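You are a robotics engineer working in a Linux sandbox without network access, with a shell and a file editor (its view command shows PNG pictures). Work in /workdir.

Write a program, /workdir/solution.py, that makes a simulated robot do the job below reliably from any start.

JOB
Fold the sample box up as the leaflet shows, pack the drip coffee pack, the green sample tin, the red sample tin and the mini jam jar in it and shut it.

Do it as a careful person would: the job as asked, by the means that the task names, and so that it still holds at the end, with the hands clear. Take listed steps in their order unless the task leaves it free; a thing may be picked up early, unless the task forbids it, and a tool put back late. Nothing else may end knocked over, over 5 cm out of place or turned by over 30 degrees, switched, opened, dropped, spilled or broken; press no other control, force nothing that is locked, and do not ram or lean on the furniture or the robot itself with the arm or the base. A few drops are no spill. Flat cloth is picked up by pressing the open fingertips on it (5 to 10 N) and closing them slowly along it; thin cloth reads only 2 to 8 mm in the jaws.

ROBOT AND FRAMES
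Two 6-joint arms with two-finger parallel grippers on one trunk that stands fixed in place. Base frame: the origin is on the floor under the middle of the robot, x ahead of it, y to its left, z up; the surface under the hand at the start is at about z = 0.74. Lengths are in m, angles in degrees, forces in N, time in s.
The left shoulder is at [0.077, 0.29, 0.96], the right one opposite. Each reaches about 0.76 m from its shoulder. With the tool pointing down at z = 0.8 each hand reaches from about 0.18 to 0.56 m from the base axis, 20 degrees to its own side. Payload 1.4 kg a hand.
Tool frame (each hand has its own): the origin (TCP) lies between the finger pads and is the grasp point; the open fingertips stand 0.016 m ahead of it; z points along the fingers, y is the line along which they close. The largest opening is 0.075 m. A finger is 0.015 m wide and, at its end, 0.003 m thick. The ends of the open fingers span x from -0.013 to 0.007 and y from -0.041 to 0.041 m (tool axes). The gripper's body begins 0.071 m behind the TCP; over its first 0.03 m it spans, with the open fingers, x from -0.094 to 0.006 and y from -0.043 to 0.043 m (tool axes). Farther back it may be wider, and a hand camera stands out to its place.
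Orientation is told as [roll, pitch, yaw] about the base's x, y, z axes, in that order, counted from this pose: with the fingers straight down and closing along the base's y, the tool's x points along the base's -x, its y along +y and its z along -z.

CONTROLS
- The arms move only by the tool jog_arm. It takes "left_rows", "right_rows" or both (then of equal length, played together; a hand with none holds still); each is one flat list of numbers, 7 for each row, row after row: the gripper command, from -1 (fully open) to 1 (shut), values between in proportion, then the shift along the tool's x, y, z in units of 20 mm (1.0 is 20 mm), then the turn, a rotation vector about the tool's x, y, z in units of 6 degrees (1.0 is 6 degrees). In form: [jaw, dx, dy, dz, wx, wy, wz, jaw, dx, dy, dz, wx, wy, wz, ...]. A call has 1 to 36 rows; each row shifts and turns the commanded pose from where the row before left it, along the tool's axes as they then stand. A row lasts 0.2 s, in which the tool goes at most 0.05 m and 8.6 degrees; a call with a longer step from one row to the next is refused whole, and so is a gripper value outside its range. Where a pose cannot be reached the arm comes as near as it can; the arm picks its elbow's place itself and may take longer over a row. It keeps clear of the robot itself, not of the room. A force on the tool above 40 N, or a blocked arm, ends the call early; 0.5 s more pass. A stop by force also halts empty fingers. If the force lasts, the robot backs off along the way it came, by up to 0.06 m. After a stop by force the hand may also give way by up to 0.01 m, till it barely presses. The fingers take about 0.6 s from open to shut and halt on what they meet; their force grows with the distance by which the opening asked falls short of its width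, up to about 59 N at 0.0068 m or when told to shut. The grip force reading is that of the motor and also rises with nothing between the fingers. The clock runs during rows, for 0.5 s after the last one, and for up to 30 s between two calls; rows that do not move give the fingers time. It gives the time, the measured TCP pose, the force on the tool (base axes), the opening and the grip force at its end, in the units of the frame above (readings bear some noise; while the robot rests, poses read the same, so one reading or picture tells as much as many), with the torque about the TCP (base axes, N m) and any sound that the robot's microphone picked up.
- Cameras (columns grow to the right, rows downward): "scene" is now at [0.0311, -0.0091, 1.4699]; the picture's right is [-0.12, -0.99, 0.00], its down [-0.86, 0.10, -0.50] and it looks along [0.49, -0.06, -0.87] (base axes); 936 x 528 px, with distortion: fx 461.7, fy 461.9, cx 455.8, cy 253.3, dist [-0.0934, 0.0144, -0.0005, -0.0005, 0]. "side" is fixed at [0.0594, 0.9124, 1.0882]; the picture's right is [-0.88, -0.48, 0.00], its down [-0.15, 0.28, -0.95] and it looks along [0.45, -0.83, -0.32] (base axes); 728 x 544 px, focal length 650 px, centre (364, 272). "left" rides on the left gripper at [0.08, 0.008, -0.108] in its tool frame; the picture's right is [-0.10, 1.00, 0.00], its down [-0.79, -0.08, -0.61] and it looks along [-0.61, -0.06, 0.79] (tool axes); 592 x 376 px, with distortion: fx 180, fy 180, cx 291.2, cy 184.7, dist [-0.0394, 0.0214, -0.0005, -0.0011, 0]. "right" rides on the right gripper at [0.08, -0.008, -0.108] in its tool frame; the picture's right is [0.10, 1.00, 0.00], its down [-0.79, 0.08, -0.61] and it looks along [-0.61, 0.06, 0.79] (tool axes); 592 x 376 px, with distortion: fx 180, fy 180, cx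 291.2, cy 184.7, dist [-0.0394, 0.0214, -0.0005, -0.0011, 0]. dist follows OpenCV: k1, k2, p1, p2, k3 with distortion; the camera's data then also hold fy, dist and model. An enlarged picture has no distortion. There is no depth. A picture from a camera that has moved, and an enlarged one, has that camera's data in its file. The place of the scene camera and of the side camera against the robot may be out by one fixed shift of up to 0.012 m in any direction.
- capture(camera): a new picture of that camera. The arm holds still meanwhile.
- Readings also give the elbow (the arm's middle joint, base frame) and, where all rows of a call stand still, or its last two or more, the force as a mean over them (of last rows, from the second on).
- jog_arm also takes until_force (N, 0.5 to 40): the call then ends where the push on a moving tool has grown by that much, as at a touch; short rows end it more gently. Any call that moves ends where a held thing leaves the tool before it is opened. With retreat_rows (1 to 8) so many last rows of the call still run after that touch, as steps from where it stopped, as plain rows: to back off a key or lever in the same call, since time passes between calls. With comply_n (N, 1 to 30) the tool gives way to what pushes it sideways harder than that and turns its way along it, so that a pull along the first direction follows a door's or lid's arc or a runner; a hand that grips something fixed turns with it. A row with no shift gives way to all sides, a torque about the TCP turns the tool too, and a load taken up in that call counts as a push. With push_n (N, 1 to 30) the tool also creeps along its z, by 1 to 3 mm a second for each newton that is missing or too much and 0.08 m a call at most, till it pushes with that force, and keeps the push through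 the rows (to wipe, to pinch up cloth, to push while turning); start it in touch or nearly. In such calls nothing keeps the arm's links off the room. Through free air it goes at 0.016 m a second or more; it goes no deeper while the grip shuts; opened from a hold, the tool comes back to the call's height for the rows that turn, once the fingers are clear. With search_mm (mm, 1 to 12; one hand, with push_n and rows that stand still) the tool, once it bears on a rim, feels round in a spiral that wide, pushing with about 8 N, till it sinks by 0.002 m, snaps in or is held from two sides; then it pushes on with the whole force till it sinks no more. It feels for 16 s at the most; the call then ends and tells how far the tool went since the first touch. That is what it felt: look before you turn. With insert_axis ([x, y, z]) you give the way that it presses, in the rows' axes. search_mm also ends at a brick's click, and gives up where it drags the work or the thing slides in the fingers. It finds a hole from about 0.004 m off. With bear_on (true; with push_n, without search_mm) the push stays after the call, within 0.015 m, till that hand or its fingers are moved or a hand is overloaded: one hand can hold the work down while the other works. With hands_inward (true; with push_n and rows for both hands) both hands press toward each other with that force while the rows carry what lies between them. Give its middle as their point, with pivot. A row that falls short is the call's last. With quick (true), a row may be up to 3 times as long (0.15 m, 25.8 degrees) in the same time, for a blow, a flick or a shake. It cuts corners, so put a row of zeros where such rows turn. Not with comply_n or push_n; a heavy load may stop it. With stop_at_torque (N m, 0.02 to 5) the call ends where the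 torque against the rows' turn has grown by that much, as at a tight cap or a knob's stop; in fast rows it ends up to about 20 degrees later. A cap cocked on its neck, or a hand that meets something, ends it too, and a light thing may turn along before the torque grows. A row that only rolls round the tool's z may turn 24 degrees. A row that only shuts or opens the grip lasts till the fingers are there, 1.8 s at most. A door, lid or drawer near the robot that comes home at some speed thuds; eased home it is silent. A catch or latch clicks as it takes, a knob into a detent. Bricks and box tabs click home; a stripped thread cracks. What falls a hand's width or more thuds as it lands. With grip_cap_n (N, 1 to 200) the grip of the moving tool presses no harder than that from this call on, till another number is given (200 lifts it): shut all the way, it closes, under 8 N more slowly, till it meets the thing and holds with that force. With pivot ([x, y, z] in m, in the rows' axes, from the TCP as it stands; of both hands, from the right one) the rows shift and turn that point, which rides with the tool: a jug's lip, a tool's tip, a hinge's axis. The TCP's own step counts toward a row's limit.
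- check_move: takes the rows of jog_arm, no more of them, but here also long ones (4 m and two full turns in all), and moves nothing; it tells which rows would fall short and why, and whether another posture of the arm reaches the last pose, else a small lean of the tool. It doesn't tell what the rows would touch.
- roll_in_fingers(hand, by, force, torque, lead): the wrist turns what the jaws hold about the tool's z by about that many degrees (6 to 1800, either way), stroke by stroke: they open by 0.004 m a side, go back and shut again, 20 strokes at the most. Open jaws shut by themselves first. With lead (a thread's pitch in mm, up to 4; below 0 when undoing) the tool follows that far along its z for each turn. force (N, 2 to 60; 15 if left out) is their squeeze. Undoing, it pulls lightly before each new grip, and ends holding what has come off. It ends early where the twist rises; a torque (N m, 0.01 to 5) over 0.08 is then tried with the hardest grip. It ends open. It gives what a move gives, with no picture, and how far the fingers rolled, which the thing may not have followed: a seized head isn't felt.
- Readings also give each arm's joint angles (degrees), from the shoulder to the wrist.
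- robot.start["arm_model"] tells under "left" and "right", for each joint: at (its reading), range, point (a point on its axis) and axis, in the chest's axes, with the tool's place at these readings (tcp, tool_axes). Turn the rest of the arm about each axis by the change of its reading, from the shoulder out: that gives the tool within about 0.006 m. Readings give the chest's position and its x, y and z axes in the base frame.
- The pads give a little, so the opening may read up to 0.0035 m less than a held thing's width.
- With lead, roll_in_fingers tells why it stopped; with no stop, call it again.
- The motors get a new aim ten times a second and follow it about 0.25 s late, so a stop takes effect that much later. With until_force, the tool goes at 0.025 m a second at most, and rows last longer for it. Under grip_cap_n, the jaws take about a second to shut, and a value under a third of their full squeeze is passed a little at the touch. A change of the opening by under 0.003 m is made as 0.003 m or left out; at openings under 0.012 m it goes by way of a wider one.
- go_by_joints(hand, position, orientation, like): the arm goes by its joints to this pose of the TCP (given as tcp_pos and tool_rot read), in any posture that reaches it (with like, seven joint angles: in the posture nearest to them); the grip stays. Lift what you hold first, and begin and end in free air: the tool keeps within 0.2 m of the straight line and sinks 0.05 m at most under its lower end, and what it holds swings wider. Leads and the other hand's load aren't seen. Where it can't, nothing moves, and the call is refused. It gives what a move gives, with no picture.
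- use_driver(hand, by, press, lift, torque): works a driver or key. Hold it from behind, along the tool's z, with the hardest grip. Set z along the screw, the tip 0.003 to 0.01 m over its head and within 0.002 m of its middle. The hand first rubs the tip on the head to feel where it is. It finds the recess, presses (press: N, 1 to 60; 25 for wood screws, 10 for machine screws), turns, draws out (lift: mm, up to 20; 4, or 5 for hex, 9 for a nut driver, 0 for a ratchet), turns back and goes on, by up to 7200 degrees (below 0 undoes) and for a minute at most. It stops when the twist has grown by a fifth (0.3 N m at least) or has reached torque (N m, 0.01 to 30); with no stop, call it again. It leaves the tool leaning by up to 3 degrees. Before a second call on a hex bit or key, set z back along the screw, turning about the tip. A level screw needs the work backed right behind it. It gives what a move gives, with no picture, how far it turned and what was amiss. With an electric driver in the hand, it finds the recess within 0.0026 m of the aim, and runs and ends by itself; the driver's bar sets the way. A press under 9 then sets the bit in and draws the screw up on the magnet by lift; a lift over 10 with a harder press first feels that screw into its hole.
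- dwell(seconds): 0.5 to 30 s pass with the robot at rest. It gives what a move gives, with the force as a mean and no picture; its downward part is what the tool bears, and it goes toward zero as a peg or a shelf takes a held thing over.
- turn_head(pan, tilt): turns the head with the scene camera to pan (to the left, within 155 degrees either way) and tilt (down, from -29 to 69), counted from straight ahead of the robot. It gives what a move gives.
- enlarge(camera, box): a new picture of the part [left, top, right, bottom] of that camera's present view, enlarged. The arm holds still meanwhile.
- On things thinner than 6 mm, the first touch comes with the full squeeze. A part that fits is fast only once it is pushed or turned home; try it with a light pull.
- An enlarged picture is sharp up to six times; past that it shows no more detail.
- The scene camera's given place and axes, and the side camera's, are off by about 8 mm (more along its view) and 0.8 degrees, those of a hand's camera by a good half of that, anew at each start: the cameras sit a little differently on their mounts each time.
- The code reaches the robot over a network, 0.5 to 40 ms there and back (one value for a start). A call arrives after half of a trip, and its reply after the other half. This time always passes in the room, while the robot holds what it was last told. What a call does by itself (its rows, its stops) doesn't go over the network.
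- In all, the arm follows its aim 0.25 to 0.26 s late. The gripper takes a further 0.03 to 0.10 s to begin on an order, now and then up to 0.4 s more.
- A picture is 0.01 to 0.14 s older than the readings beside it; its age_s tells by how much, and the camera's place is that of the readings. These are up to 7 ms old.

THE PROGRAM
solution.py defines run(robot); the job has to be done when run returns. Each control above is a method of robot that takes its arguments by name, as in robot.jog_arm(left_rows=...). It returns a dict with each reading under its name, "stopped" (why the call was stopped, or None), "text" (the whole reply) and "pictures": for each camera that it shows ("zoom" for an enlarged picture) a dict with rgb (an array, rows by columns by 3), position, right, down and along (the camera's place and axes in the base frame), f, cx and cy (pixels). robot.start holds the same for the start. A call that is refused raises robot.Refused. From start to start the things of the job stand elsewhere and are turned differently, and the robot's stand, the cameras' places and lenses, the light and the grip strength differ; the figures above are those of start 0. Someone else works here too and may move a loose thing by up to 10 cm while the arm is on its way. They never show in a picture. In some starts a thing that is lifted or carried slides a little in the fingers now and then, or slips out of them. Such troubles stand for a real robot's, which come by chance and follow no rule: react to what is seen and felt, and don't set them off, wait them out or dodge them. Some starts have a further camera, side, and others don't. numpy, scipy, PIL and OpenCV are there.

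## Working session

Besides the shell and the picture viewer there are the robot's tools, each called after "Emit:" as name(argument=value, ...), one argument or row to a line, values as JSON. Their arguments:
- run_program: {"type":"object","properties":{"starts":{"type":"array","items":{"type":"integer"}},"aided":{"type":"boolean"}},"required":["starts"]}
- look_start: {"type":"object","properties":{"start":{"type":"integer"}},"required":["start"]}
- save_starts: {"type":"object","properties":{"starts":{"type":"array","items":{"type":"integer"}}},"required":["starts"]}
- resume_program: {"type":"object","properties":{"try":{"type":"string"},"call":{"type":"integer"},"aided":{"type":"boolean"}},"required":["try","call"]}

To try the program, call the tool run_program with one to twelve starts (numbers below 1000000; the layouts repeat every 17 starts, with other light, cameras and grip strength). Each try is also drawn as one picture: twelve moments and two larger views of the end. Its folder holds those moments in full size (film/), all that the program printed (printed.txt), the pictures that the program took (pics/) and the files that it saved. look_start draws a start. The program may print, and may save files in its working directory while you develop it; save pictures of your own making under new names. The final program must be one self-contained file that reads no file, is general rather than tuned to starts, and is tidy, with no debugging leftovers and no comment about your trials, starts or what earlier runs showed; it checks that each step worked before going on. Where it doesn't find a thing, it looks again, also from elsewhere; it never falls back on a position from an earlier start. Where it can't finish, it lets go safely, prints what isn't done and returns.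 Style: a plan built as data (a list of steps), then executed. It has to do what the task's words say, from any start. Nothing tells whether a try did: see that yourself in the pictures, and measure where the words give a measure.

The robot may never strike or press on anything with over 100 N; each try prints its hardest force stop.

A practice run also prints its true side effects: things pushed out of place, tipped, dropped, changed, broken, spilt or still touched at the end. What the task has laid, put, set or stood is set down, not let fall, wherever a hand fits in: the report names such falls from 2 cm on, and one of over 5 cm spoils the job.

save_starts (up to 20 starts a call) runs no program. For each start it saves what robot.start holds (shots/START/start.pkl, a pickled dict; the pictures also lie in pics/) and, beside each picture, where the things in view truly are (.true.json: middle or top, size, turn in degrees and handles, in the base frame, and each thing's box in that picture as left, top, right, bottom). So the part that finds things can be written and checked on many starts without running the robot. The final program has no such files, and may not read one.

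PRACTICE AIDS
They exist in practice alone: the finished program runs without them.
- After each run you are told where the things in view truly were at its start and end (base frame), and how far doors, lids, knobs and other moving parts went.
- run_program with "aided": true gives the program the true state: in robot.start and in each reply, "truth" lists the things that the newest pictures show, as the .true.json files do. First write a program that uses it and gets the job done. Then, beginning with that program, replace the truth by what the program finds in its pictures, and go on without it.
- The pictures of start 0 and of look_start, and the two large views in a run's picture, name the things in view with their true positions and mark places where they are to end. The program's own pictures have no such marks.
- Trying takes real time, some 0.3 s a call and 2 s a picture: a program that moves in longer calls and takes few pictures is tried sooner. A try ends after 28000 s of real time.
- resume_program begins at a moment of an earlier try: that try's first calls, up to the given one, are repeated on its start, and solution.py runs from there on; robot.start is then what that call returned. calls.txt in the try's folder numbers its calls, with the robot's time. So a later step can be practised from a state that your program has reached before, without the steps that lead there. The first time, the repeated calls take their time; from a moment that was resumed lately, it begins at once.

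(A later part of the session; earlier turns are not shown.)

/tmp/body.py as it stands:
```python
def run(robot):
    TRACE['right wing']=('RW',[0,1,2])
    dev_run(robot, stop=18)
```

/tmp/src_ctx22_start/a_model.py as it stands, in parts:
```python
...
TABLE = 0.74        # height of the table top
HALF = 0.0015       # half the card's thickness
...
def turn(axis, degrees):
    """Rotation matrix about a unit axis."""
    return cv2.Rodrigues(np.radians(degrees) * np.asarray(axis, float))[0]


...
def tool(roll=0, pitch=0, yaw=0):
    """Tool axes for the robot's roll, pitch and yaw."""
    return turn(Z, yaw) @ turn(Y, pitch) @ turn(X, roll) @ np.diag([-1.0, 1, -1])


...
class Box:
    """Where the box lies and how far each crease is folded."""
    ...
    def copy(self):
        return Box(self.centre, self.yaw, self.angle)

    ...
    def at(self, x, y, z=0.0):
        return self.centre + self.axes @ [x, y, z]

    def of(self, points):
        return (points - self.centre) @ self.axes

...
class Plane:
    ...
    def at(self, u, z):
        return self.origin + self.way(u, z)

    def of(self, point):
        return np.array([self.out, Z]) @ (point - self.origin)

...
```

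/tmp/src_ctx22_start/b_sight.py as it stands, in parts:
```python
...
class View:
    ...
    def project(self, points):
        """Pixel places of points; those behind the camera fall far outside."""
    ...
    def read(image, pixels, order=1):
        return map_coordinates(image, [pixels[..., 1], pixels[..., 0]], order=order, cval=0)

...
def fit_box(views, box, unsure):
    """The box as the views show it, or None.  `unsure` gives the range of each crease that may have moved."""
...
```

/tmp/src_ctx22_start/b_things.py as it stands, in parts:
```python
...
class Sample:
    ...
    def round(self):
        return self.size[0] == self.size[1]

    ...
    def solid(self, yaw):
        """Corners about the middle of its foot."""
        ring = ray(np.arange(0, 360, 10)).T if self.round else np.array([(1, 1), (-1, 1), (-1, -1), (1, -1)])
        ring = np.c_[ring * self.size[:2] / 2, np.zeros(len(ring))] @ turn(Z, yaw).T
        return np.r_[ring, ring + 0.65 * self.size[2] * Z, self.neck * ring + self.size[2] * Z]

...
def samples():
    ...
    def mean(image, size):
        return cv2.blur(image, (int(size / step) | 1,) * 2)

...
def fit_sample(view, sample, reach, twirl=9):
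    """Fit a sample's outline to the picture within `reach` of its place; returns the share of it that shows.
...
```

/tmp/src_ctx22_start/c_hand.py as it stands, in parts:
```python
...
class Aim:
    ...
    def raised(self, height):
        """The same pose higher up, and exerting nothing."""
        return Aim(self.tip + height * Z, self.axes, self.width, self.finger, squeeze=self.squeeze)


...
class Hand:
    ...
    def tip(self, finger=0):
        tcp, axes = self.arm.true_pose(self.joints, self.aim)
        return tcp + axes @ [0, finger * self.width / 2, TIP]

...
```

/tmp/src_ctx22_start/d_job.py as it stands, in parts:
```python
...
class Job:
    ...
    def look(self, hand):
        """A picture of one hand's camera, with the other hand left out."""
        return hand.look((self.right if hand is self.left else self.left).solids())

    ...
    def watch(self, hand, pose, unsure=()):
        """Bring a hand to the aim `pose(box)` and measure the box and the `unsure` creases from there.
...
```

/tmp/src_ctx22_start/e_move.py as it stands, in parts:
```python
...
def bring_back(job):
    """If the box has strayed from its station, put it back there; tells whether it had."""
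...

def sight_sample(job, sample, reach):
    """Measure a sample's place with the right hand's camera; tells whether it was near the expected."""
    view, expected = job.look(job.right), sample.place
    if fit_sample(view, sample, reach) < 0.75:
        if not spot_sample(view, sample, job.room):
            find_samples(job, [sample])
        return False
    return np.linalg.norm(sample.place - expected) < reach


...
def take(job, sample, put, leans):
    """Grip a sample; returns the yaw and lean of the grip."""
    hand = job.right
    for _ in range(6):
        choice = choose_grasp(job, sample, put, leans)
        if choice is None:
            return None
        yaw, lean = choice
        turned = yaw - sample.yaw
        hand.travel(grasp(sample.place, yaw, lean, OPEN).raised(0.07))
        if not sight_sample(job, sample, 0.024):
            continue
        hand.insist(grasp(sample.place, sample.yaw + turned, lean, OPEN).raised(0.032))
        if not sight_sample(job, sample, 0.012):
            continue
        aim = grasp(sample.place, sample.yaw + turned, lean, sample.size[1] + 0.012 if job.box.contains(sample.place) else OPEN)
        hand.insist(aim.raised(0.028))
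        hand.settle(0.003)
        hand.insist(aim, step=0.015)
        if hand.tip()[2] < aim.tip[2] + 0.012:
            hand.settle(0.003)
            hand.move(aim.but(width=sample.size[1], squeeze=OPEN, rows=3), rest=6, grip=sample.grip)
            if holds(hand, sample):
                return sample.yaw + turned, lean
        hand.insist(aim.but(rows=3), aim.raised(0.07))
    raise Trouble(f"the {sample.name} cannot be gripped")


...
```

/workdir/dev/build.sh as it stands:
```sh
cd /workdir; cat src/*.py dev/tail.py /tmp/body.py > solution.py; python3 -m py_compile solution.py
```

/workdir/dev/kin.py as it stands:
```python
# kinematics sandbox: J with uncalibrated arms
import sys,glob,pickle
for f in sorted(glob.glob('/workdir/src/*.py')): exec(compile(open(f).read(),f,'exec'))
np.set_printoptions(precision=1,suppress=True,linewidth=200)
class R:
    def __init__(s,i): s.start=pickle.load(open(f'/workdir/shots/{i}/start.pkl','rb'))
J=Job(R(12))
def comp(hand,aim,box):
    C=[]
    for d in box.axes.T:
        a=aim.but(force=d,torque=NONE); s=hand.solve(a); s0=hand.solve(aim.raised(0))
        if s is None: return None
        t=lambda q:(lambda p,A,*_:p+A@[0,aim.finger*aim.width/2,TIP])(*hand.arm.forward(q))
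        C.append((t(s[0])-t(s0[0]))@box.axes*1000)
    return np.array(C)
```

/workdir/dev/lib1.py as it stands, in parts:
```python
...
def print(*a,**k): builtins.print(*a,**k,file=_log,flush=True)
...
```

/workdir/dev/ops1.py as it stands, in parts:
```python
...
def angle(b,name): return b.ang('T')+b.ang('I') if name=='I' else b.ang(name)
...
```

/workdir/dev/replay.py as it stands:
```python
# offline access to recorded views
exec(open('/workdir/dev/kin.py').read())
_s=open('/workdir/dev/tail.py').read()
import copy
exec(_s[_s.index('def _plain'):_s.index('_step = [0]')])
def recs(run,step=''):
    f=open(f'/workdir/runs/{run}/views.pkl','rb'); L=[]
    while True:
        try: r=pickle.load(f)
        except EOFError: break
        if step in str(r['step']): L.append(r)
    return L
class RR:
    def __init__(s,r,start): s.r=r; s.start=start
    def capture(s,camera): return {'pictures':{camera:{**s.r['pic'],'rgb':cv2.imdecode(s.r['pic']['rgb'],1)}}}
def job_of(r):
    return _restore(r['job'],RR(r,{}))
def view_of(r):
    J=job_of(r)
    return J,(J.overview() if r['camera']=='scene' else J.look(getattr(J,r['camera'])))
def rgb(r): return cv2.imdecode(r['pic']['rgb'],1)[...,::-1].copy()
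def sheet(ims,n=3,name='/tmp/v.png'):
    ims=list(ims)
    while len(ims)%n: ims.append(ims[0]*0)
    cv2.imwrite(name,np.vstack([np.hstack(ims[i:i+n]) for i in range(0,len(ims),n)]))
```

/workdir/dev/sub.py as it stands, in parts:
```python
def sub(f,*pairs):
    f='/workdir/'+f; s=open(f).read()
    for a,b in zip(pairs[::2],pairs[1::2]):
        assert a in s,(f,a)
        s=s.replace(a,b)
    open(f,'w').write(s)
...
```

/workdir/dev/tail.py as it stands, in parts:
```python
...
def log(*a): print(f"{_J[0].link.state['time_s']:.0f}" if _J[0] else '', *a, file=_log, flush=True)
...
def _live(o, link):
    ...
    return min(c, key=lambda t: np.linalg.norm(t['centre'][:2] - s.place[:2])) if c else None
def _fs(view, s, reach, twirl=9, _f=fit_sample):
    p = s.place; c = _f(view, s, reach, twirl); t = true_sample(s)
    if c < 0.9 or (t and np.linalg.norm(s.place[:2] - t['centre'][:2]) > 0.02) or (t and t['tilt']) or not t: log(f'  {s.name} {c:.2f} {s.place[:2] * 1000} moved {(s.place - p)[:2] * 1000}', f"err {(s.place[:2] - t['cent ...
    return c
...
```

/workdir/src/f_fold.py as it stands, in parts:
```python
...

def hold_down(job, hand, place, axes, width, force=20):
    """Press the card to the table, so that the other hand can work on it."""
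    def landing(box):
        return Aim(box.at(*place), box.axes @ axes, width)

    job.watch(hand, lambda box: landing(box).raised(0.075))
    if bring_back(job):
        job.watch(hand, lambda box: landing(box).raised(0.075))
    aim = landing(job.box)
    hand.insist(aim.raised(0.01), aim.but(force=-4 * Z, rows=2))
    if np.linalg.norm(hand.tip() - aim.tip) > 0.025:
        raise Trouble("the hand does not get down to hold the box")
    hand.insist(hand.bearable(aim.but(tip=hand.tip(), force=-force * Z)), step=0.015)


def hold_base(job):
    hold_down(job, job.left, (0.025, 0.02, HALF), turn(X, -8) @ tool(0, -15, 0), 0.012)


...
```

```bash
cd /workdir; python3 - <<'E'
import glob,re
for f in sorted(glob.glob('runs/162_*/log.txt')+glob.glob('runs/157_*/log.txt')+glob.glob('runs/151_*/log.txt')):
    step=None; s=[]
    for l in open(f):
        if ' == ' in l:
            if step=='12' and l.split()[2]=='13': s.append(f"[{int(l.split()[0])-t0}]")
            if l.split()[2]=='12' and step!='12': t0=int(l.split()[0])
            step=l.split()[2]
        elif step=='12':
            m=re.search(r' F=(-?\d+/-?\d+) T=(-?\d+/-?\d+)',l)
            if m and 'fit [' in l: s.append(f'{m[1]},{m[2]}')
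            elif 'click' in l: s.append('c'*l.count('click'))
    print(f.split('/')[1].replace('start',''),' '.join(s[1:])[:150])
E
```

```text
151_51 35/33,20/17 37/24,33/47 [118]
151_52 34/32,17/16 32/24,36/45 cc [156]
151_54 34/33,19/17 39/25,30/48 28/21,43/49 cc [170]
151_55 32/32,20/16 35/23,34/47 cc [105]
151_56 32/32,23/18 24/19,44/47 cc [145]
151_57 33/33,21/17 35/25,37/50 cc [147]
151_58 34/33,18/15 38/23,28/47 26/20,42/47 cc [137]
151_60 35/34,20/18 17/14,46/47 27/27,41/41 cc [206]
151_61 34/32,22/20 30/24,40/46 cc [164]
151_62 34/32,21/18 29/24,43/46 cc [161]
151_70 32/32,24/18 26/23,50/51 cc [111]
151_87 34/33,19/16 38/25,32/49 26/23,50/50 [186]
157_104 34/33,18/16 42/26,22/45 36/26,35/48 cc [143]
157_63 34/33,16/16 34/24,34/47 cc [141]
157_64 35/33,19/18 30/26,40/44 cc [117]
157_65 35/34,19/15 33/24,41/51 cc [140]
157_66 34/33,16/16 40/25,27/48 30/24,41/48 cc [140]
157_67 36/34,20/20 32/26,38/46 cc [127]
157_68 35/34,20/16 36/26,35/47 [115]
157_69 33/33,18/17 35/25,31/44 25/21,45/49 cc [149]
157_71 34/32,19/18 34/25,34/45 cc [140]
157_72 33/31,19/15 42/24,24/47 27/22,44/47 cc [181]
157_73 32/32,20/16 28/24,42/44 cc [184]
157_74 35/33,16/17 35/25,32/47 28/23,44/50 47/54,60/50 54/54,51/50 46/54,59/50 53/52,49/50 54/54,48/50 54/54,50/50 46/54,59/50 47/54,58/50
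162_121 34/33,20/18 41/25,25/48 34/25,39/48 cc [170]
162_75 34/33,20/19 27/21,38/45 46/20,61/45 46/20,61/45 46/20,61/45 46/20,61/45 46/20,61/45 46/20,61/45 46/20,61/45 46/20,61/45 46/18,62/44 46/18,62/44 46/18,
162_76 34/33,19/18 33/25,37/47 cc [104]
162_77 34/32,21/19 34/25,40/50 cc [161]
162_78 33/31,20/20 29/24,40/46 [158]
162_79 33/33,20/18 35/25,36/48 cc [113]
162_80 34/32,19/17 31/25,39/45 [121]
162_81 34/34,20/16 31/26,44/49 cc [118]
162_82 36/33,18/17 42/23,23/49 32/25,41/49 cc [154]
162_83 35/34,18/17 26/21,42/47 cc [158]
162_84 36/34,18/19 35/26,36/49 cc [125]
162_91 32/31,21/19 34/24,37/49 [116]
```

```bash
cd /workdir; cat > /tmp/lost.py <<'E'
exec(open('/workdir/dev/replay.py').read())
import sys,time
for run in sys.argv[1:]:
    L=recs(run); n=0
    for i,r in enumerate(L):
        if r.get('fit')==2 and 'pic' in L[i-1] and 'pic' in L[i-2]:
            t=L[i-1]['job'][1]['time_s']
            if not any(abs(t-float(l.split()[0]))<3 for l in open(f'/workdir/runs/{run}/log.txt') if 'fit FAILED' in l): continue
            box=_live(r['box'],None)
            V=lambda:[view_of(L[i-2])[1],view_of(L[i-1])[1]]
            if fit_box(V(),box,r['unsure']): continue
            wide={**{k:(max(a-36,0),a+37) for k,a in box.angle.items() if 12<a<85},**dict(r['unsure'])}
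            t0=time.time(); b=fit_box(V(),box,wide); T=r['truth']
            print(run,round(t),r['step'][:18],'->',b and ' '.join(f"{k[:1]}{k.split()[-1][:2]}={box.angle[k]:.0f}>{b.angle[k]:.0f}/{T.get(k,{}).get('now',-1):.0f}" for k in wide),b and ((b.centre-T['sample box']['centre'])[:2]*1000).round(),f'{time.time()-t0:.1f}s'); n+=1
            if n>=5: break
E
grep -l "fit FAILED" runs/15[1-9]_*/log.txt runs/16*/log.txt | tr '\n' ' '; python3 /tmp/lost.py $(grep -l "fit FAILED" runs/15[17]_*/log.txt runs/162*/log.txt | cut -d/ -f2) 2>&1 | cut -c1-230
```

```text
runs/151_start55/log.txt runs/151_start57/log.txt runs/151_start60/log.txt runs/151_start70/log.txt runs/151_start87/log.txt runs/155_start87/log.txt runs/157_start104/log.txt runs/157_start72/log.txt runs/157_start74/log.txt runs/159_start74/log.txt runs/162_start75/log.txt runs/162_start80/log.txt runs/162_start81/log.txt 151_start55 882 pack the coffee pa -> None None 4.1s
151_start55 884 pack the coffee pa -> None None 4.2s
151_start57 400 fold the front ear -> None None 3.4s
151_start57 402 fold the front ear -> None None 3.4s
151_start57 412 fold the front ear -> None None 3.1s
151_start60 398 fold the front ear -> None None 2.9s
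151_start70 657 fold the flap up -> None None 1.0s
151_start70 697 fold the flap up -> None None 2.3s
151_start70 817 fold the right win -> wto=79>91/83 ffl=62>26/64 rwi=33>0/35 [-3.  6.] 3.2s
151_start70 819 fold the right win -> None None 3.0s
151_start70 841 fold the right win -> None None 3.1s
151_start87 848 set the box for pa -> None None 1.0s
151_start87 1024 fold the right win -> None None 3.2s
151_start87 1174 fold the left wing -> wto=75>87/79 ffl=63>55/64 lwi=-1>-1/0 [ 4. -4.] 1.1s
151_start87 1252 fold the left wing -> wto=76>88/79 ffl=63>55/64 lwi=84>104/85 [ 4. -2.] 1.1s
157_start104 817 fold the right win -> None None 2.8s
157_start104 818 fold the right win -> None None 2.9s
157_start104 825 fold the right win -> None None 2.9s
157_start104 831 fold the right win -> None None 3.0s
157_start104 848 fold the right win -> None None 2.9s
157_start72 957 pack the coffee pa -> None None 2.3s
157_start74 256 fold the right wal -> None None 1.0s
157_start74 293 fold the right wal -> None None 0.9s
157_start74 507 fold the front ear -> rwa=74>72/73 lwa=77>75/79 rea=8>100/76 [-13.  -5.] 3.3s
157_start74 1026 close the front wa -> None None 2.3s
157_start74 1028 close the front wa -> None None 2.3s
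162_start75 920 close the front wa -> fwa=45>22/20 wto=60>45/45 rwa=72>68/69 rea=74>74/71 lwa=77>75/73 lea=78>80/76 [-17. -23.] 1.7s
162_start75 922 close the front wa -> fwa=45>22/20 wto=60>45/45 rwa=72>68/69 rea=74>73/71 lwa=77>75/73 lea=78>80/76 [-18. -22.] 1.8s
162_start75 927 close the front wa -> fwa=46>22/20 wto=61>44/45 rwa=70>67/69 rea=74>74/71 lwa=76>76/73 lea=78>80/76 [-17. -21.] 1.8s
162_start75 932 close the front wa -> fwa=46>22/20 wto=61>44/45 rwa=70>68/69 rea=74>74/71 lwa=76>76/73 lea=78>80/76 [-17. -21.] 1.8s
162_start75 945 close the front wa -> fwa=46>23/20 wto=61>43/45 rwa=70>67/69 rea=74>73/71 lwa=76>76/73 lea=78>80/76 [-17. -21.] 1.7s
162_start80 462 close the front wa -> fwa=34>34/25 wto=19>34/45 rwa=77>75/74 rea=76>79/74 lwa=75>76/73 lea=75>86/75 [-2. -3.] 5.8s
```

```bash
cd /workdir; python3 - <<'E'
exec(open('/workdir/dev/sub.py').read())
sub('src/f_fold.py',
'def hold_down(job, hand, place, axes, width, force=20):','def hold_down(job, hand, place, axes, width, force=20, unsure=()):',
'''    job.watch(hand, lambda box: landing(box).raised(0.075))
    if bring_back(job):''','''    job.watch(hand, lambda box: landing(box).raised(0.075), unsure)
    if bring_back(job):''',
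'''    hold_down(job, job.left, (0.025, 0.02, HALF), turn(X, -8) @ tool(0, -15, 0), 0.012)
''','''    lifted = {"front wall": (0, 95), "wall top": (4, 110)} if job.box.angle["front wall"] > 12 else ()
    hold_down(job, job.left, (0.025, 0.02, HALF), turn(X, -8) @ tool(0, -15, 0), 0.012, unsure=lifted)
''')
E
cat src/b_things.py; cat > /tmp/jar.py <<'E'
exec(open('/workdir/dev/replay.py').read())
L=[r for r in recs('162_start78','jam jar') if r.get('camera')=='right']
ims=[]
for r in L[3:15]:
    J,v=view_of(r); s=J.samples[3] if J.samples[3].name=='jam jar' else [s for s in J.samples if s.name=='jam jar'][0]
    T=[t for k,t in r['truth'].items() if 'jar' in k][0]
    p0=s.place.copy(); c=fit_sample(v,s,0.02)
    print(round(r['job'][1]['time_s']),(p0[:2]*1000).round(),(s.place[:2]*1000).round(),round(c,2),T['centre'],(J.box.of(s.place)[:2]*1000).round(),round(J.right.tip()[2]-TABLE,3))
    im=rgb(r); px=v.project(s.solid(s.yaw)+s.place); cv2.polylines(im,[cv2.convexHull(px.round().astype(np.int32))],True,(0,255,0),1)
    ims.append(cv2.resize(im[60:300,140:460],None,fx=1.3,fy=1.3))
sheet(ims[:9],3)
E
python3 /tmp/jar.py
```

```text
# ------------------------------------------------------------ the samples and the table

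@dataclass
class Sample:
    """A thing to be packed: what it looks like, how to hold it and where it goes."""
    name: str
    size: tuple         # length, width, height; round if the first two are equal
    tint: object        # tells its pixels from red, green and blue against the table's
    grip: float         # N
    slot: tuple         # x and y in the box, the hand's yaw there and the leans that it may have
    neck: float = 1.0   # width of its top against that of its foot
    place: np.ndarray = None
    yaw: float = 0.0

    @property
    def round(self):
        return self.size[0] == self.size[1]

    @property
    def radius(self):
        return self.size[0] / 2 if self.round else np.hypot(*self.size[:2]) / 2

    def solid(self, yaw):
        """Corners about the middle of its foot."""
        ring = ray(np.arange(0, 360, 10)).T if self.round else np.array([(1, 1), (-1, 1), (-1, -1), (1, -1)])
        ring = np.c_[ring * self.size[:2] / 2, np.zeros(len(ring))] @ turn(Z, yaw).T
        return np.r_[ring, ring + 0.65 * self.size[2] * Z, self.neck * ring + self.size[2] * Z]

    def gap(self, points):
        """Level distance of points from its side."""
        local = ((points - self.place) @ turn(Z, self.yaw))[..., :2]
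        if self.round:
            return np.linalg.norm(local, axis=-1) - self.radius
        return (np.abs(local) - np.array(self.size[:2]) / 2).max(-1)


def samples():
    tin, upright = (0.052, 0.052, 0.029), (-10, -20, 0, -30)
    return [Sample("coffee pack", (0.076, 0.05, 0.028), lambda r, g, b: (b > 1.3 * r) & (b > 1.15 * g) & (r < 0.8),
                   8, (-0.033, 0.035, 0, upright)),
            Sample("green tin", tin, lambda r, g, b: (g > 1.25 * r) & (g > 1.25 * b), 15, (-0.035, -0.025, 90, upright)),
            Sample("red tin", tin, lambda r, g, b: (r > 2 * g) & (r > 1.7 * b) & (g < 1.5 * b), 15, (0.035, -0.025, 90, upright)),
            Sample("jam jar", (0.043, 0.043, 0.034), lambda r, g, b: (r > 1.85 * b) & (g > 1.2 * b) & (g > 0.5 * r),
                   15, (0.041, 0.035, 90, (-20, -30)), 0.9)]


def spot_sample(view, sample, room, step=0.003):
    """Find a sample by its colour anywhere on the table; tells whether it is there."""
    grid = table_grid((0.15, 0.75), (-0.55, 0.4), step, TABLE + sample.size[2])
    tinted = view.from_above(sample.tint(*np.moveaxis(view.colour, -1, 0)) * view.free.astype(np.float32), grid)

    def mean(image, size):
        return cv2.blur(image, (int(size / step) | 1,) * 2)

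    if sample.name == "jam jar":
        blue = view.from_above(view.colour[..., 2], grid)
        score = np.minimum(mean(blue, 0.024) / (mean(blue, 0.054) + 0.05) - 1, 12 * mean(tinted, 0.054))
    else:
        score = mean(tinted, 0.045) - np.maximum(0, 4 * mean(tinted, 0.16) - 1)
    score *= (room.read(room.from_leaflet, view.on_plane(grid)) > 0) & (room.read(room.from_rim, grid) > 0.004)
    peaks, fits = cv2.GaussianBlur(score, (0, 0), 1.5), []
    while len(fits) < 3 and peaks.max() > 0.28 and not any(fit[0] > 0.88 for fit in fits):
        sample.place = np.r_[grid[np.unravel_index(peaks.argmax(), peaks.shape)][:2], TABLE]
        peaks[np.linalg.norm((grid - sample.place)[..., :2], axis=-1) < 0.05] = 0
        fits.append((fit_sample(view, sample, 0.026, 90), sample.place, sample.yaw))
    if not fits:
        return False
    share, sample.place, sample.yaw = max(fits, key=lambda fit: fit[0])
    return share > 0.7


def fit_sample(view, sample, reach, twirl=9):
    """Fit a sample's outline to the picture within `reach` of its place; returns the share of it that shows.

    From near by its size also tells its distance, which makes up for an error in the hand's height."""
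    shade = np.log(view.colour + 0.12)
    measures = [0.6 * shade.mean(-1), shade[..., 0] - shade[..., 2], shade[..., 0] + shade[..., 2] - 2 * shade[..., 1]]

    def contrast(yaw, shifts, blur, full):
        corners = 0.96 * sample.solid(yaw) + sample.place + 0.0007 * Z     # edges are rounded
        order = cv2.convexHull(view.project(corners).astype(np.float32), returnPoints=False)[:, 0]
        loop = corners[np.r_[order, order[0]]]
        run = np.r_[0, np.linalg.norm(np.diff(view.project(loop), axis=0), axis=1).cumsum()]
        points = np.stack([np.interp(np.linspace(0, run[-1], 48, False), run, c) for c in loop.T], 1)
        pixels = view.project(points + shifts[:, None])
        across = blur * unit(np.roll(pixels, 1, 1) - np.roll(pixels, -1, 1))[..., ::-1] * [1, -1]
        change = np.linalg.norm([view.read(m, pixels + across) - view.read(m, pixels - across) for m in measures], axis=0)
        seen = view.read(view.free, pixels + across, 0) * view.read(view.free, pixels - across, 0)
        return (full(change) * seen).sum(1) / np.maximum(seen.sum(1), 30)

    distance = np.linalg.norm(sample.place - view.eye)
    scale, heights = view.focal[0] / distance, np.arange(-0.009, 0.007, 0.0015) if distance < 0.3 else [0]
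    for span, step, turns, notch, levels in ((reach, 0.002, twirl, 4.5, []), (0.005, 0.001, 2, 2, heights), (0.002, 0.0005, 3, 1, [])):
        offsets, sight = np.arange(-span, span + step / 2, step), sample.place + 0.02 * Z - view.eye
        along = [sight * (TABLE + level - sample.place[2]) / sight[2] for level in levels] or [NONE]
        shifts = (np.stack(np.meshgrid(offsets, offsets, [0.0]), -1).reshape(-1, 1, 3) + along).reshape(-1, 3)
        yaws = [sample.yaw] if sample.round else sample.yaw + np.arange(-turns, turns + 0.1, notch)
        scores = np.array([contrast(yaw, shifts, max(1.5, step * scale), lambda c: np.tanh(c / 0.4)) for yaw in yaws])
        which, shift = np.unravel_index(scores.argmax(), scores.shape)
        sample.place, sample.yaw = sample.place + shifts[shift], yaws[which]
    return contrast(sample.yaw, NONE[None], max(2, 0.002 * scale), lambda c: c > 0.14)[0]


class Room:
    """What a scene picture tells of the table: how far places lie from its rim and from the leaflet."""
    STEP, CORNER = 0.005, np.array([0.0, -0.7])

    def __init__(self, view):
        grid = table_grid((0.0, 1.0), (-0.7, 0.8), self.STEP)
        bare, light, card = (view.from_above(np.float32(m), grid) for m in (view.bare, view.light, view.card))
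        ahead = (grid[..., 0] > 0.45) & (np.abs(grid[..., 1] - 0.15) < 0.45)
        leaflet = self.largest(cv2.morphologyEx(np.uint8((light > 1.3) & (card < 0.5) & ahead), cv2.MORPH_CLOSE, np.ones((2, 2))))
        top = self.largest(cv2.morphologyEx(np.uint8((bare > 0.5) & (light > 0.7)), cv2.MORPH_OPEN, np.ones((5, 5))))
        self.from_leaflet, self.from_rim = self.distances(1 - leaflet), self.distances(top)

    @staticmethod
    def largest(mask):
        """The filled hull of a mask's largest patch."""
        hull = np.zeros_like(mask)
        for patch in sorted(cv2.findContours(mask, cv2.RETR_EXTERNAL, cv2.CHAIN_APPROX_NONE)[0], key=cv2.contourArea)[-1:]:
            cv2.fillConvexPoly(hull, cv2.convexHull(patch), 1)
        return hull

    def distances(self, mask):
        inside, outside = (cv2.distanceTransform(m, cv2.DIST_L2, 5) for m in (mask, 1 - mask))
        return self.STEP * (np.minimum(inside, 999) - outside)

    def read(self, distances, points):
        cells = (np.asarray(points)[..., :2] - self.CORNER) / self.STEP
        return map_coordinates(distances, np.moveaxis(cells, -1, 0), order=1, mode="nearest")
1496 [430.  89.] [432. 102.] 1.0 [0.429, 0.087, 0.76] [39. 48.] 0.09
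1496 [430.  87.] [432. 102.] 0.96 [0.429, 0.087, 0.76] [39. 50.] 0.09
1502 [432. 102.] [445.  95.] 1.0 [0.429, 0.087, 0.76] [54. 47.] 0.079
1503 [445.  95.] [430.  85.] 1.0 [0.429, 0.087, 0.76] [42. 33.] 0.043
1504 [430.  85.] [442.  94.] 0.92 [0.429, 0.087, 0.76] [51. 45.] 0.083
1506 [441.  94.] [430.  85.] 1.0 [0.429, 0.087, 0.76] [41. 33.] 0.039
1507 [430.  85.] [438.  93.] 0.85 [0.429, 0.087, 0.76] [48. 43.] 0.086
1508 [438.  93.] [431.  86.] 1.0 [0.429, 0.087, 0.76] [42. 34.] 0.041
1509 [431.  86.] [444.  96.] 0.98 [0.429, 0.087, 0.76] [53. 48.] 0.082
1510 [444.  96.] [432.  86.] 1.0 [0.43, 0.087, 0.76] [43. 34.] 0.043
1512 [432.  86.] [441.  92.] 0.88 [0.43, 0.087, 0.76] [51. 43.] 0.083
1513 [443.  95.] [430.  86.] 1.0 [0.43, 0.087, 0.76] [42. 34.] 0.037
```

View /tmp/v.png

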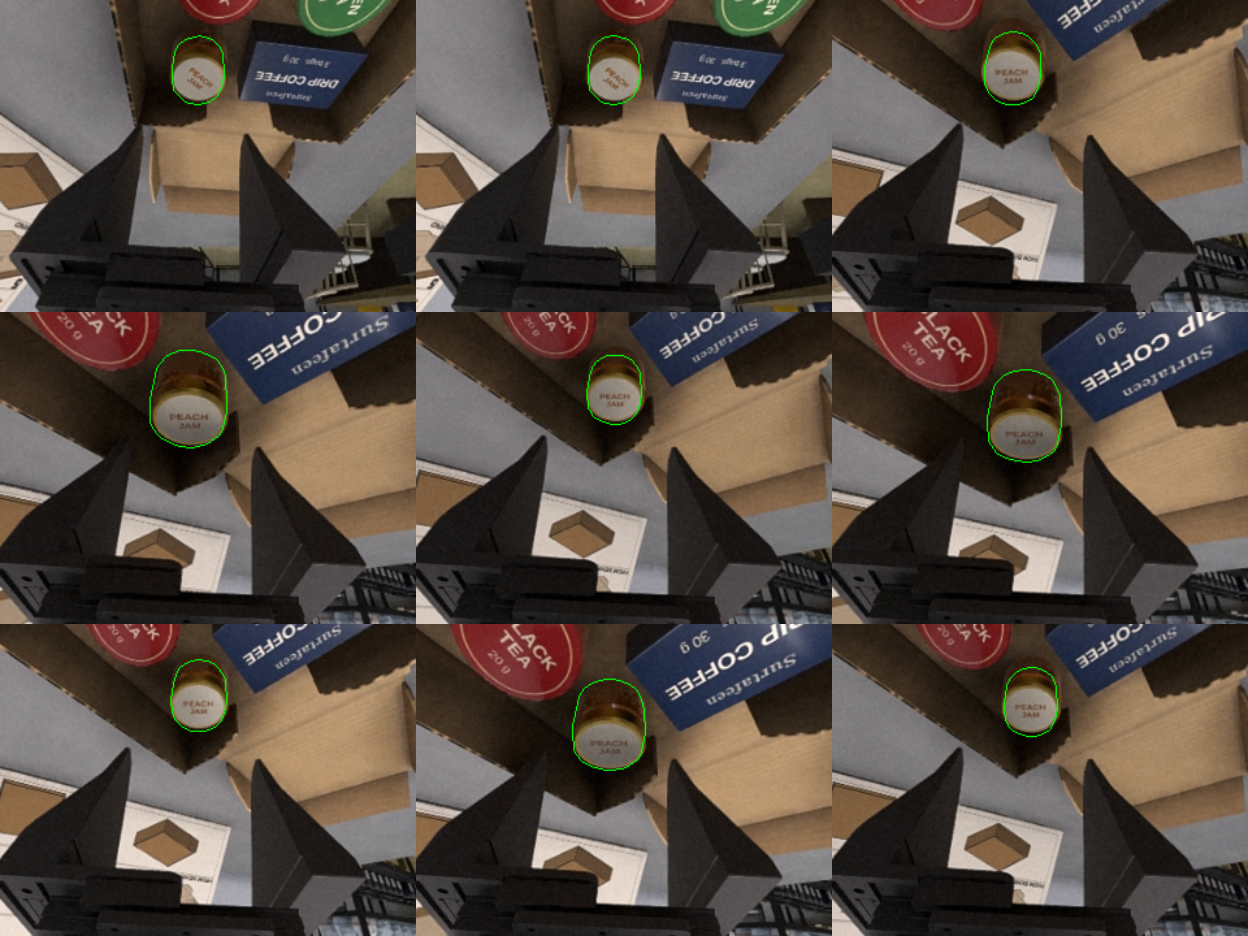

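```bash
cd /workdir; python3 - <<'E'
exec(open('/workdir/dev/sub.py').read())
sub('src/b_things.py',
'def fit_sample(view, sample, reach, twirl=9):','def fit_sample(view, sample, reach, twirl=9, near=False):',
'From near by its size also','From `near` by, its size also',
'if distance < 0.3 else [0]','if near else []')
sub('src/e_move.py',
'def sight_sample(job, sample, reach):','def sight_sample(job, sample, near):',
'''    view, expected = job.look(job.right), sample.place
    if fit_sample(view, sample, reach) < 0.75:''','''    view, expected, reach = job.look(job.right), sample.place, 0.012 if near else 0.024
    if fit_sample(view, sample, reach, near=near) < 0.75:''',
'return np.linalg.norm(sample.place - expected) < reach','return np.linalg.norm((sample.place - expected)[:2]) < reach',
'sight_sample(job, sample, 0.024)','sight_sample(job, sample, near=False)',
'sight_sample(job, sample, 0.012)','sight_sample(job, sample, near=True)')
sub('dev/tail.py','def _fs(view, s, reach, twirl=9, _f=fit_sample):','def _fs(view, s, reach, twirl=9, near=False, _f=fit_sample):','c = _f(view, s, reach, twirl);','c = _f(view, s, reach, twirl, near);')
E
cat dev/kin.py | head -12; cat > /tmp/jar2.py <<'E'
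exec(open('/workdir/dev/replay.py').read())
import glob,sys
from multiprocessing import Pool
def one(run):
    out=[]
    A=recs(run,'pack the')
    for name in ('coffee pack','green tin','red tin','jam jar'):
        L=[r for r in A if r.get('camera')=='right' and name in r['step']]
        if not L: continue
        r=L[-1]; J,v=view_of(r); s=[s for s in J.samples if s.name==name][0]; B=r['truth']['sample box']; TB=Box(B['centre'],B['yaw'])
        p0=J.box.at(*s.slot[:2],HALF); y0=s.yaw
        T=min((t for k,t in r['truth'].items() if name.split()[-1] in k and 'box' not in k),key=lambda t:np.linalg.norm(TB.of(np.array(t['centre']))[:2]-s.slot[:2]))
        row=[]
        for near in (True,False):
            s.place,s.yaw=p0.copy(),y0; c=fit_sample(v,s,0.02,near=near); row+=[c,*(J.box.of(s.place)-TB.of(np.array(T['centre'])))[:2]*1000]
        out.append((name,run,row))
    return out
runs=[p.split('/')[-1] for p in glob.glob('/workdir/runs/162_*')+glob.glob('/workdir/runs/157_*')]
R=sum(Pool(4).map(one,runs),[])
for name in ('coffee pack','green tin','red tin','jam jar'):
    a=np.array([r[2] for r in R if r[0]==name])
    for k,lab in ((0,'sized'),(3,'fixed')):
        print(name,lab,len(a),'share min',a[:,k].min().round(2),'mean',a[:,k+1:k+3].mean(0).round(1),'sd',a[:,k+1:k+3].std(0).round(1),'max',np.abs(a[:,k+1:k+3]).max(0).round(1))
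E
python3 /tmp/jar2.py
```

```text
# kinematics sandbox: J with uncalibrated arms
import sys,glob,pickle
for f in sorted(glob.glob('/workdir/src/*.py')): exec(compile(open(f).read(),f,'exec'))
np.set_printoptions(precision=1,suppress=True,linewidth=200)
class R:
    def __init__(s,i): s.start=pickle.load(open(f'/workdir/shots/{i}/start.pkl','rb'))
J=Job(R(12))
def comp(hand,aim,box):
    C=[]
    for d in box.axes.T:
        a=aim.but(force=d,torque=NONE); s=hand.solve(a); s0=hand.solve(aim.raised(0))
        if s is None: return None
coffee pack sized 22 share min 1.0 mean [-0.6  2. ] sd [2.2 1.8] max [6.7 5.3]
coffee pack fixed 22 share min 1.0 mean [0.2 2.2] sd [1.6 1.7] max [5.1 5.5]
green tin sized 22 share min 0.94 mean [0.6 5.6] sd [1.2 6.8] max [ 3.6 17.3]
green tin fixed 22 share min 0.9 mean [0.8 3.2] sd [0.8 3.4] max [ 2.4 10.9]
red tin sized 22 share min 0.92 mean [-0.4 -0.2] sd [1.1 5.2] max [ 4.2 14.6]
red tin fixed 22 share min 0.94 mean [-0.2 -0.6] sd [0.7 1.7] max [1.7 5.7]
jam jar sized 22 share min 0.9 mean [-0.3  5.1] sd [1.5 6.3] max [ 5.  17.9]
jam jar fixed 22 share min 0.88 mean [0.2 1.1] sd [1.  2.6] max [1.8 7.4]
```

```bash
cd /workdir; echo 'def run(robot): dev_run(robot, tries=3)' > /tmp/body.py; sh dev/build.sh; python3 -m pyflakes solution.py 2>/dev/null | head
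```

```text
(no output)
```

Emit:
run_program(
  starts=[85,86,88,89,90,92,93,95,100,101,108,138],
  aided=true,
)

```text
start 85: the program ran to its end; ended at 1171 s after 879 calls; force stops 1, the hardest at 40 N; side effects: none; picture: runs/168_start85/film.png
truly, at the start (base frame, m): sample box middle [0.388, 0.19, 0.741], turned 11.0 degrees; drip coffee pack middle [0.442, -0.24, 0.754], turned 178.0 degrees; sample box inside top [0.388, 0.192, 0.743], turned 11.0 degrees; sample tin middle [0.529, -0.028, 0.754], turned 130.0 degrees; sample tin middle [0.666, -0.145, 0.754], turned -112.0 degrees; mini jam jar middle [0.455, -0.121, 0.757], turned -110.0 degrees; sample box left side middle [0.279, 0.17, 0.741], turned to 0.0 degrees (shut 90.0, open 0.0); sample box front wall middle [0.408, 0.088, 0.741], turned to -0.0 degrees (shut 90.0, open 0.0); sample box left front ear middle [0.298, 0.067, 0.741], turned to -0.0 degrees (shut 90.0, open 0.0); sample box wall top middle [0.413, 0.06, 0.741], turned to -0.0 degrees (shut 90.0, open 0.0); sample box back wall middle [0.369, 0.293, 0.741], turned to -0.0 degrees (shut 90.0, open 0.0); sample box inner wall middle [0.418, 0.033, 0.741], turned to 0.0 degrees (shut 90.0, open 0.0); sample box right side middle [0.498, 0.211, 0.741], turned to 0.0 degrees (shut 90.0, open 0.0); sample box left back ear middle [0.26, 0.272, 0.741], turned to 0.0 degrees (shut 90.0, open 0.0); sample box right front ear middle [0.517, 0.108, 0.741], turned to -0.0 degrees (shut 90.0, open 0.0); sample box right back ear middle [0.479, 0.313, 0.741], turned to 0.0 degrees (shut 90.0, open 0.0)
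truly, at the end (base frame, m): sample box middle [0.384, 0.063, 0.741], turned -15.0 degrees; drip coffee pack middle [0.36, 0.102, 0.757], turned 165.0 degrees; sample box inside top [0.384, 0.064, 0.743], turned -15.0 degrees; sample tin middle [0.345, 0.05, 0.758], turned 176.0 degrees; sample tin middle [0.409, 0.028, 0.758], turned -95.0 degrees; mini jam jar middle [0.43, 0.083, 0.76], turned -64.0 degrees; sample box left back ear middle [0.346, 0.151, 0.767], turned to 90.1 degrees (shut 90.0, open 0.0); sample box back wall middle [0.404, 0.14, 0.767], turned to 88.3 degrees (shut 90.0, open 0.0); sample box left lid wing middle [0.305, 0.087, 0.77], turned to 87.9 degrees (shut 90.0, open 0.0); sample box left side middle [0.3, 0.085, 0.767], turned to 89.5 degrees (shut 90.0, open 0.0); sample box right back ear middle [0.459, 0.119, 0.767], turned to 94.0 degrees (shut 90.0, open 0.0); sample box lid middle [0.386, 0.069, 0.789], turned to 93.6 degrees (shut 90.0, open 0.0)
truly, parts that move: sample box left side turns from 90 (shut) to 0 (open) degrees: 0 at the start, 0 to 135.5 on the way, 89.5 at the end; sample box front wall turns from 90 (shut) to 0 (open) degrees: -0 at the start, -0 to 94.2 on the way, 89.5 at the end; sample box left front ear turns from 90 (shut) to 0 (open) degrees: -0 at the start, -2.2 to 130 on the way, 89.6 at the end; sample box wall top turns from 90 (shut) to 0 (open) degrees: -0 at the start, -0.1 to 98.1 on the way, 80.9 at the end; sample box back wall turns from 90 (shut) to 0 (open) degrees: -0 at the start, -1.1 to 90.6 on the way, 88.3 at the end; sample box inner wall turns from 90 (shut) to 0 (open) degrees: 0 at the start, -1.8 to 110 on the way, 98.4 at the end; sample box right side turns from 90 (shut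) to 0 (open) degrees: 0 at the start, 0 to 132.9 on the way, 89.8 at the end; sample box left back ear turns from 90 (shut) to 0 (open) degrees: 0 at the start, -2.1 to 160.5 on the way, 90.1 at the end

start 86: the program ran to its end; ended at 1024 s after 761 calls; force stops 1, the hardest at 40 N; side effects: none; picture: runs/168_start86/film.png
truly, at the start (base frame, m): sample box middle [0.365, 0.077, 0.741], turned 9.0 degrees; drip coffee pack middle [0.269, -0.268, 0.754], turned -153.0 degrees; sample box inside top [0.365, 0.079, 0.743], turned 9.0 degrees; sample tin middle [0.543, -0.178, 0.754], turned -13.0 degrees; sample tin middle [0.379, -0.226, 0.754], turned 1.0 degrees; mini jam jar middle [0.284, -0.163, 0.757], turned 156.0 degrees; sample box left side middle [0.255, 0.06, 0.741], turned to 0.0 degrees (shut 90.0, open 0.0); sample box left front ear middle [0.271, -0.044, 0.741], turned to -0.0 degrees (shut 90.0, open 0.0); sample box left back ear middle [0.239, 0.163, 0.741], turned to 0.0 degrees (shut 90.0, open 0.0); sample box front wall middle [0.381, -0.026, 0.741], turned to -0.0 degrees (shut 90.0, open 0.0); sample box back wall middle [0.349, 0.18, 0.741], turned to -0.0 degrees (shut 90.0, open 0.0); sample box wall top middle [0.385, -0.054, 0.741], turned to -0.0 degrees (shut 90.0, open 0.0); sample box inner wall middle [0.389, -0.082, 0.741], turned to 0.0 degrees (shut 90.0, open 0.0); sample box left lid wing middle [0.234, 0.266, 0.741], turned to 0.0 degrees (shut 90.0, open 0.0); sample box right side middle [0.475, 0.094, 0.741], turned to 0.0 degrees (shut 90.0, open 0.0); sample box lid middle [0.334, 0.278, 0.741], turned to 0.0 degrees (shut 90.0, open 0.0)
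truly, at the end (base frame, m): sample box middle [0.366, 0.035, 0.741], turned -7.0 degrees; drip coffee pack middle [0.338, 0.068, 0.757], turned 172.0 degrees; sample box inside top [0.366, 0.037, 0.743], turned -7.0 degrees; sample tin middle [0.327, 0.013, 0.758], turned -4.0 degrees; sample tin middle [0.397, 0.006, 0.758], turned 41.0 degrees; mini jam jar middle [0.409, 0.066, 0.76], turned -149.0 degrees; sample box left back ear middle [0.316, 0.116, 0.767], turned to 91.8 degrees (shut 90.0, open 0.0); sample box back wall middle [0.375, 0.114, 0.767], turned to 87.8 degrees (shut 90.0, open 0.0)
truly, parts that move: sample box left side turns from 90 (shut) to 0 (open) degrees: 0 at the start, 0 to 136.2 on the way, 89.6 at the end; sample box left front ear turns from 90 (shut) to 0 (open) degrees: -0 at the start, -3.5 to 128.1 on the way, 89.6 at the end; sample box left back ear turns from 90 (shut) to 0 (open) degrees: 0 at the start, -3.4 to 160.5 on the way, 91.8 at the end; sample box front wall turns from 90 (shut) to 0 (open) degrees: -0 at the start, -0.1 to 92 on the way, 89.5 at the end; sample box back wall turns from 90 (shut) to 0 (open) degrees: -0 at the start, -1.9 to 90.6 on the way, 87.8 at the end; sample box wall top turns from 90 (shut) to 0 (open) degrees: -0 at the start, -0.2 to 98.1 on the way, 80.8 at the end; sample box inner wall turns from 90 (shut) to 0 (open) degrees: 0 at the start, -0.3 to 110.8 on the way, 98.3 at the end; sample box left lid wing turns from 90 (shut) to 0 (open) degrees: 0 at the start, 0 to 152.8 on the way, 88 at the end

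start 88: the program ran to its end; ended at 1276 s after 908 calls; force stops 2, the hardest at 40 N; side effects: none; picture: runs/168_start88/film.png
truly, at the start (base frame, m): sample box middle [0.406, 0.128, 0.741], turned 39.0 degrees; drip coffee pack middle [0.535, -0.156, 0.754], turned 20.0 degrees; sample box inside top [0.405, 0.13, 0.743], turned 39.0 degrees; sample tin middle [0.346, -0.12, 0.754], turned -13.0 degrees; sample tin middle [0.267, -0.307, 0.754], turned 89.0 degrees; mini jam jar middle [0.428, -0.258, 0.757], turned -130.0 degrees; sample box left side middle [0.319, 0.059, 0.741], turned to 0.0 degrees (shut 90.0, open 0.0); sample box left back ear middle [0.254, 0.14, 0.741], turned to 0.0 degrees (shut 90.0, open 0.0); sample box left front ear middle [0.385, -0.023, 0.741], turned to -0.0 degrees (shut 90.0, open 0.0); sample box back wall middle [0.341, 0.21, 0.741], turned to -0.0 degrees (shut 90.0, open 0.0); sample box left lid wing middle [0.198, 0.226, 0.741], turned to 0.0 degrees (shut 90.0, open 0.0); sample box front wall middle [0.471, 0.047, 0.741], turned to -0.0 degrees (shut 90.0, open 0.0); sample box wall top middle [0.489, 0.025, 0.741], turned to -0.0 degrees (shut 90.0, open 0.0); sample box inner wall middle [0.507, 0.003, 0.741], turned to 0.0 degrees (shut 90.0, open 0.0); sample box lid middle [0.279, 0.287, 0.741], turned to 0.0 degrees (shut 90.0, open 0.0); sample box right side middle [0.493, 0.198, 0.741], turned to 0.0 degrees (shut 90.0, open 0.0)
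truly, at the end (base frame, m): sample box middle [0.378, 0.057, 0.741], turned -17.0 degrees; drip coffee pack middle [0.357, 0.096, 0.757], turned -17.0 degrees; sample box inside top [0.378, 0.059, 0.743], turned -17.0 degrees; sample tin middle [0.338, 0.044, 0.758], turned 30.0 degrees; sample tin middle [0.403, 0.023, 0.758], turned 118.0 degrees; mini jam jar middle [0.429, 0.082, 0.76], turned -84.0 degrees; sample box left back ear middle [0.343, 0.146, 0.767], turned to 90.0 degrees (shut 90.0, open 0.0); sample box back wall middle [0.401, 0.134, 0.767], turned to 87.6 degrees (shut 90.0, open 0.0); sample box left lid wing middle [0.3, 0.085, 0.771], turned to 88.2 degrees (shut 90.0, open 0.0); sample box left side middle [0.295, 0.082, 0.767], turned to 89.6 degrees (shut 90.0, open 0.0)
truly, parts that move: sample box left side turns from 90 (shut) to 0 (open) degrees: 0 at the start, 0 to 122.8 on the way, 89.6 at the end; sample box left back ear turns from 90 (shut) to 0 (open) degrees: 0 at the start, -0.6 to 160.8 on the way, 90 at the end; sample box left front ear turns from 90 (shut) to 0 (open) degrees: -0 at the start, -0.6 to 132.5 on the way, 89.6 at the end; sample box back wall turns from 90 (shut) to 0 (open) degrees: -0 at the start, -1.6 to 90.6 on the way, 87.6 at the end; sample box left lid wing turns from 90 (shut) to 0 (open) degrees: 0 at the start, 0 to 148.2 on the way, 88.2 at the end; sample box front wall turns from 90 (shut) to 0 (open) degrees: -0 at the start, -0.1 to 92.4 on the way, 89.6 at the end; sample box wall top turns from 90 (shut) to 0 (open) degrees: -0 at the start, -0.1 to 97.8 on the way, 80.9 at the end; sample box inner wall turns from 90 (shut) to 0 (open) degrees: 0 at the start, -1.4 to 111.8 on the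 way, 99.5 at the end

start 89: the program ran to its end; ended at 1139 s after 818 calls; force stops 0; side effects: none; picture: runs/168_start89/film.png
truly, at the start (base frame, m): sample box middle [0.436, 0.275, 0.741], turned -3.0 degrees; drip coffee pack middle [0.329, -0.187, 0.754], turned -93.0 degrees; sample box inside top [0.436, 0.277, 0.743], turned -3.0 degrees; sample tin middle [0.542, -0.016, 0.754], turned 124.0 degrees; sample tin middle [0.418, -0.19, 0.754], turned 106.0 degrees; mini jam jar middle [0.386, -0.043, 0.757], turned 43.0 degrees; sample box left front ear middle [0.32, 0.176, 0.741], turned to -0.0 degrees (shut 90.0, open 0.0); sample box wall top middle [0.43, 0.143, 0.741], turned to -0.0 degrees (shut 90.0, open 0.0); sample box inner wall middle [0.428, 0.115, 0.741], turned to 0.0 degrees (shut 90.0, open 0.0); sample box front wall middle [0.431, 0.171, 0.741], turned to -0.0 degrees (shut 90.0, open 0.0); sample box left side middle [0.325, 0.281, 0.741], turned to 0.0 degrees (shut 90.0, open 0.0); sample box right front ear middle [0.542, 0.165, 0.741], turned to -0.0 degrees (shut 90.0, open 0.0); sample box left back ear middle [0.33, 0.385, 0.741], turned to 0.0 degrees (shut 90.0, open 0.0); sample box back wall middle [0.441, 0.38, 0.741], turned to -0.0 degrees (shut 90.0, open 0.0); sample box right side middle [0.548, 0.27, 0.741], turned to 0.0 degrees (shut 90.0, open 0.0); sample box right back ear middle [0.553, 0.374, 0.741], turned to 0.0 degrees (shut 90.0, open 0.0)
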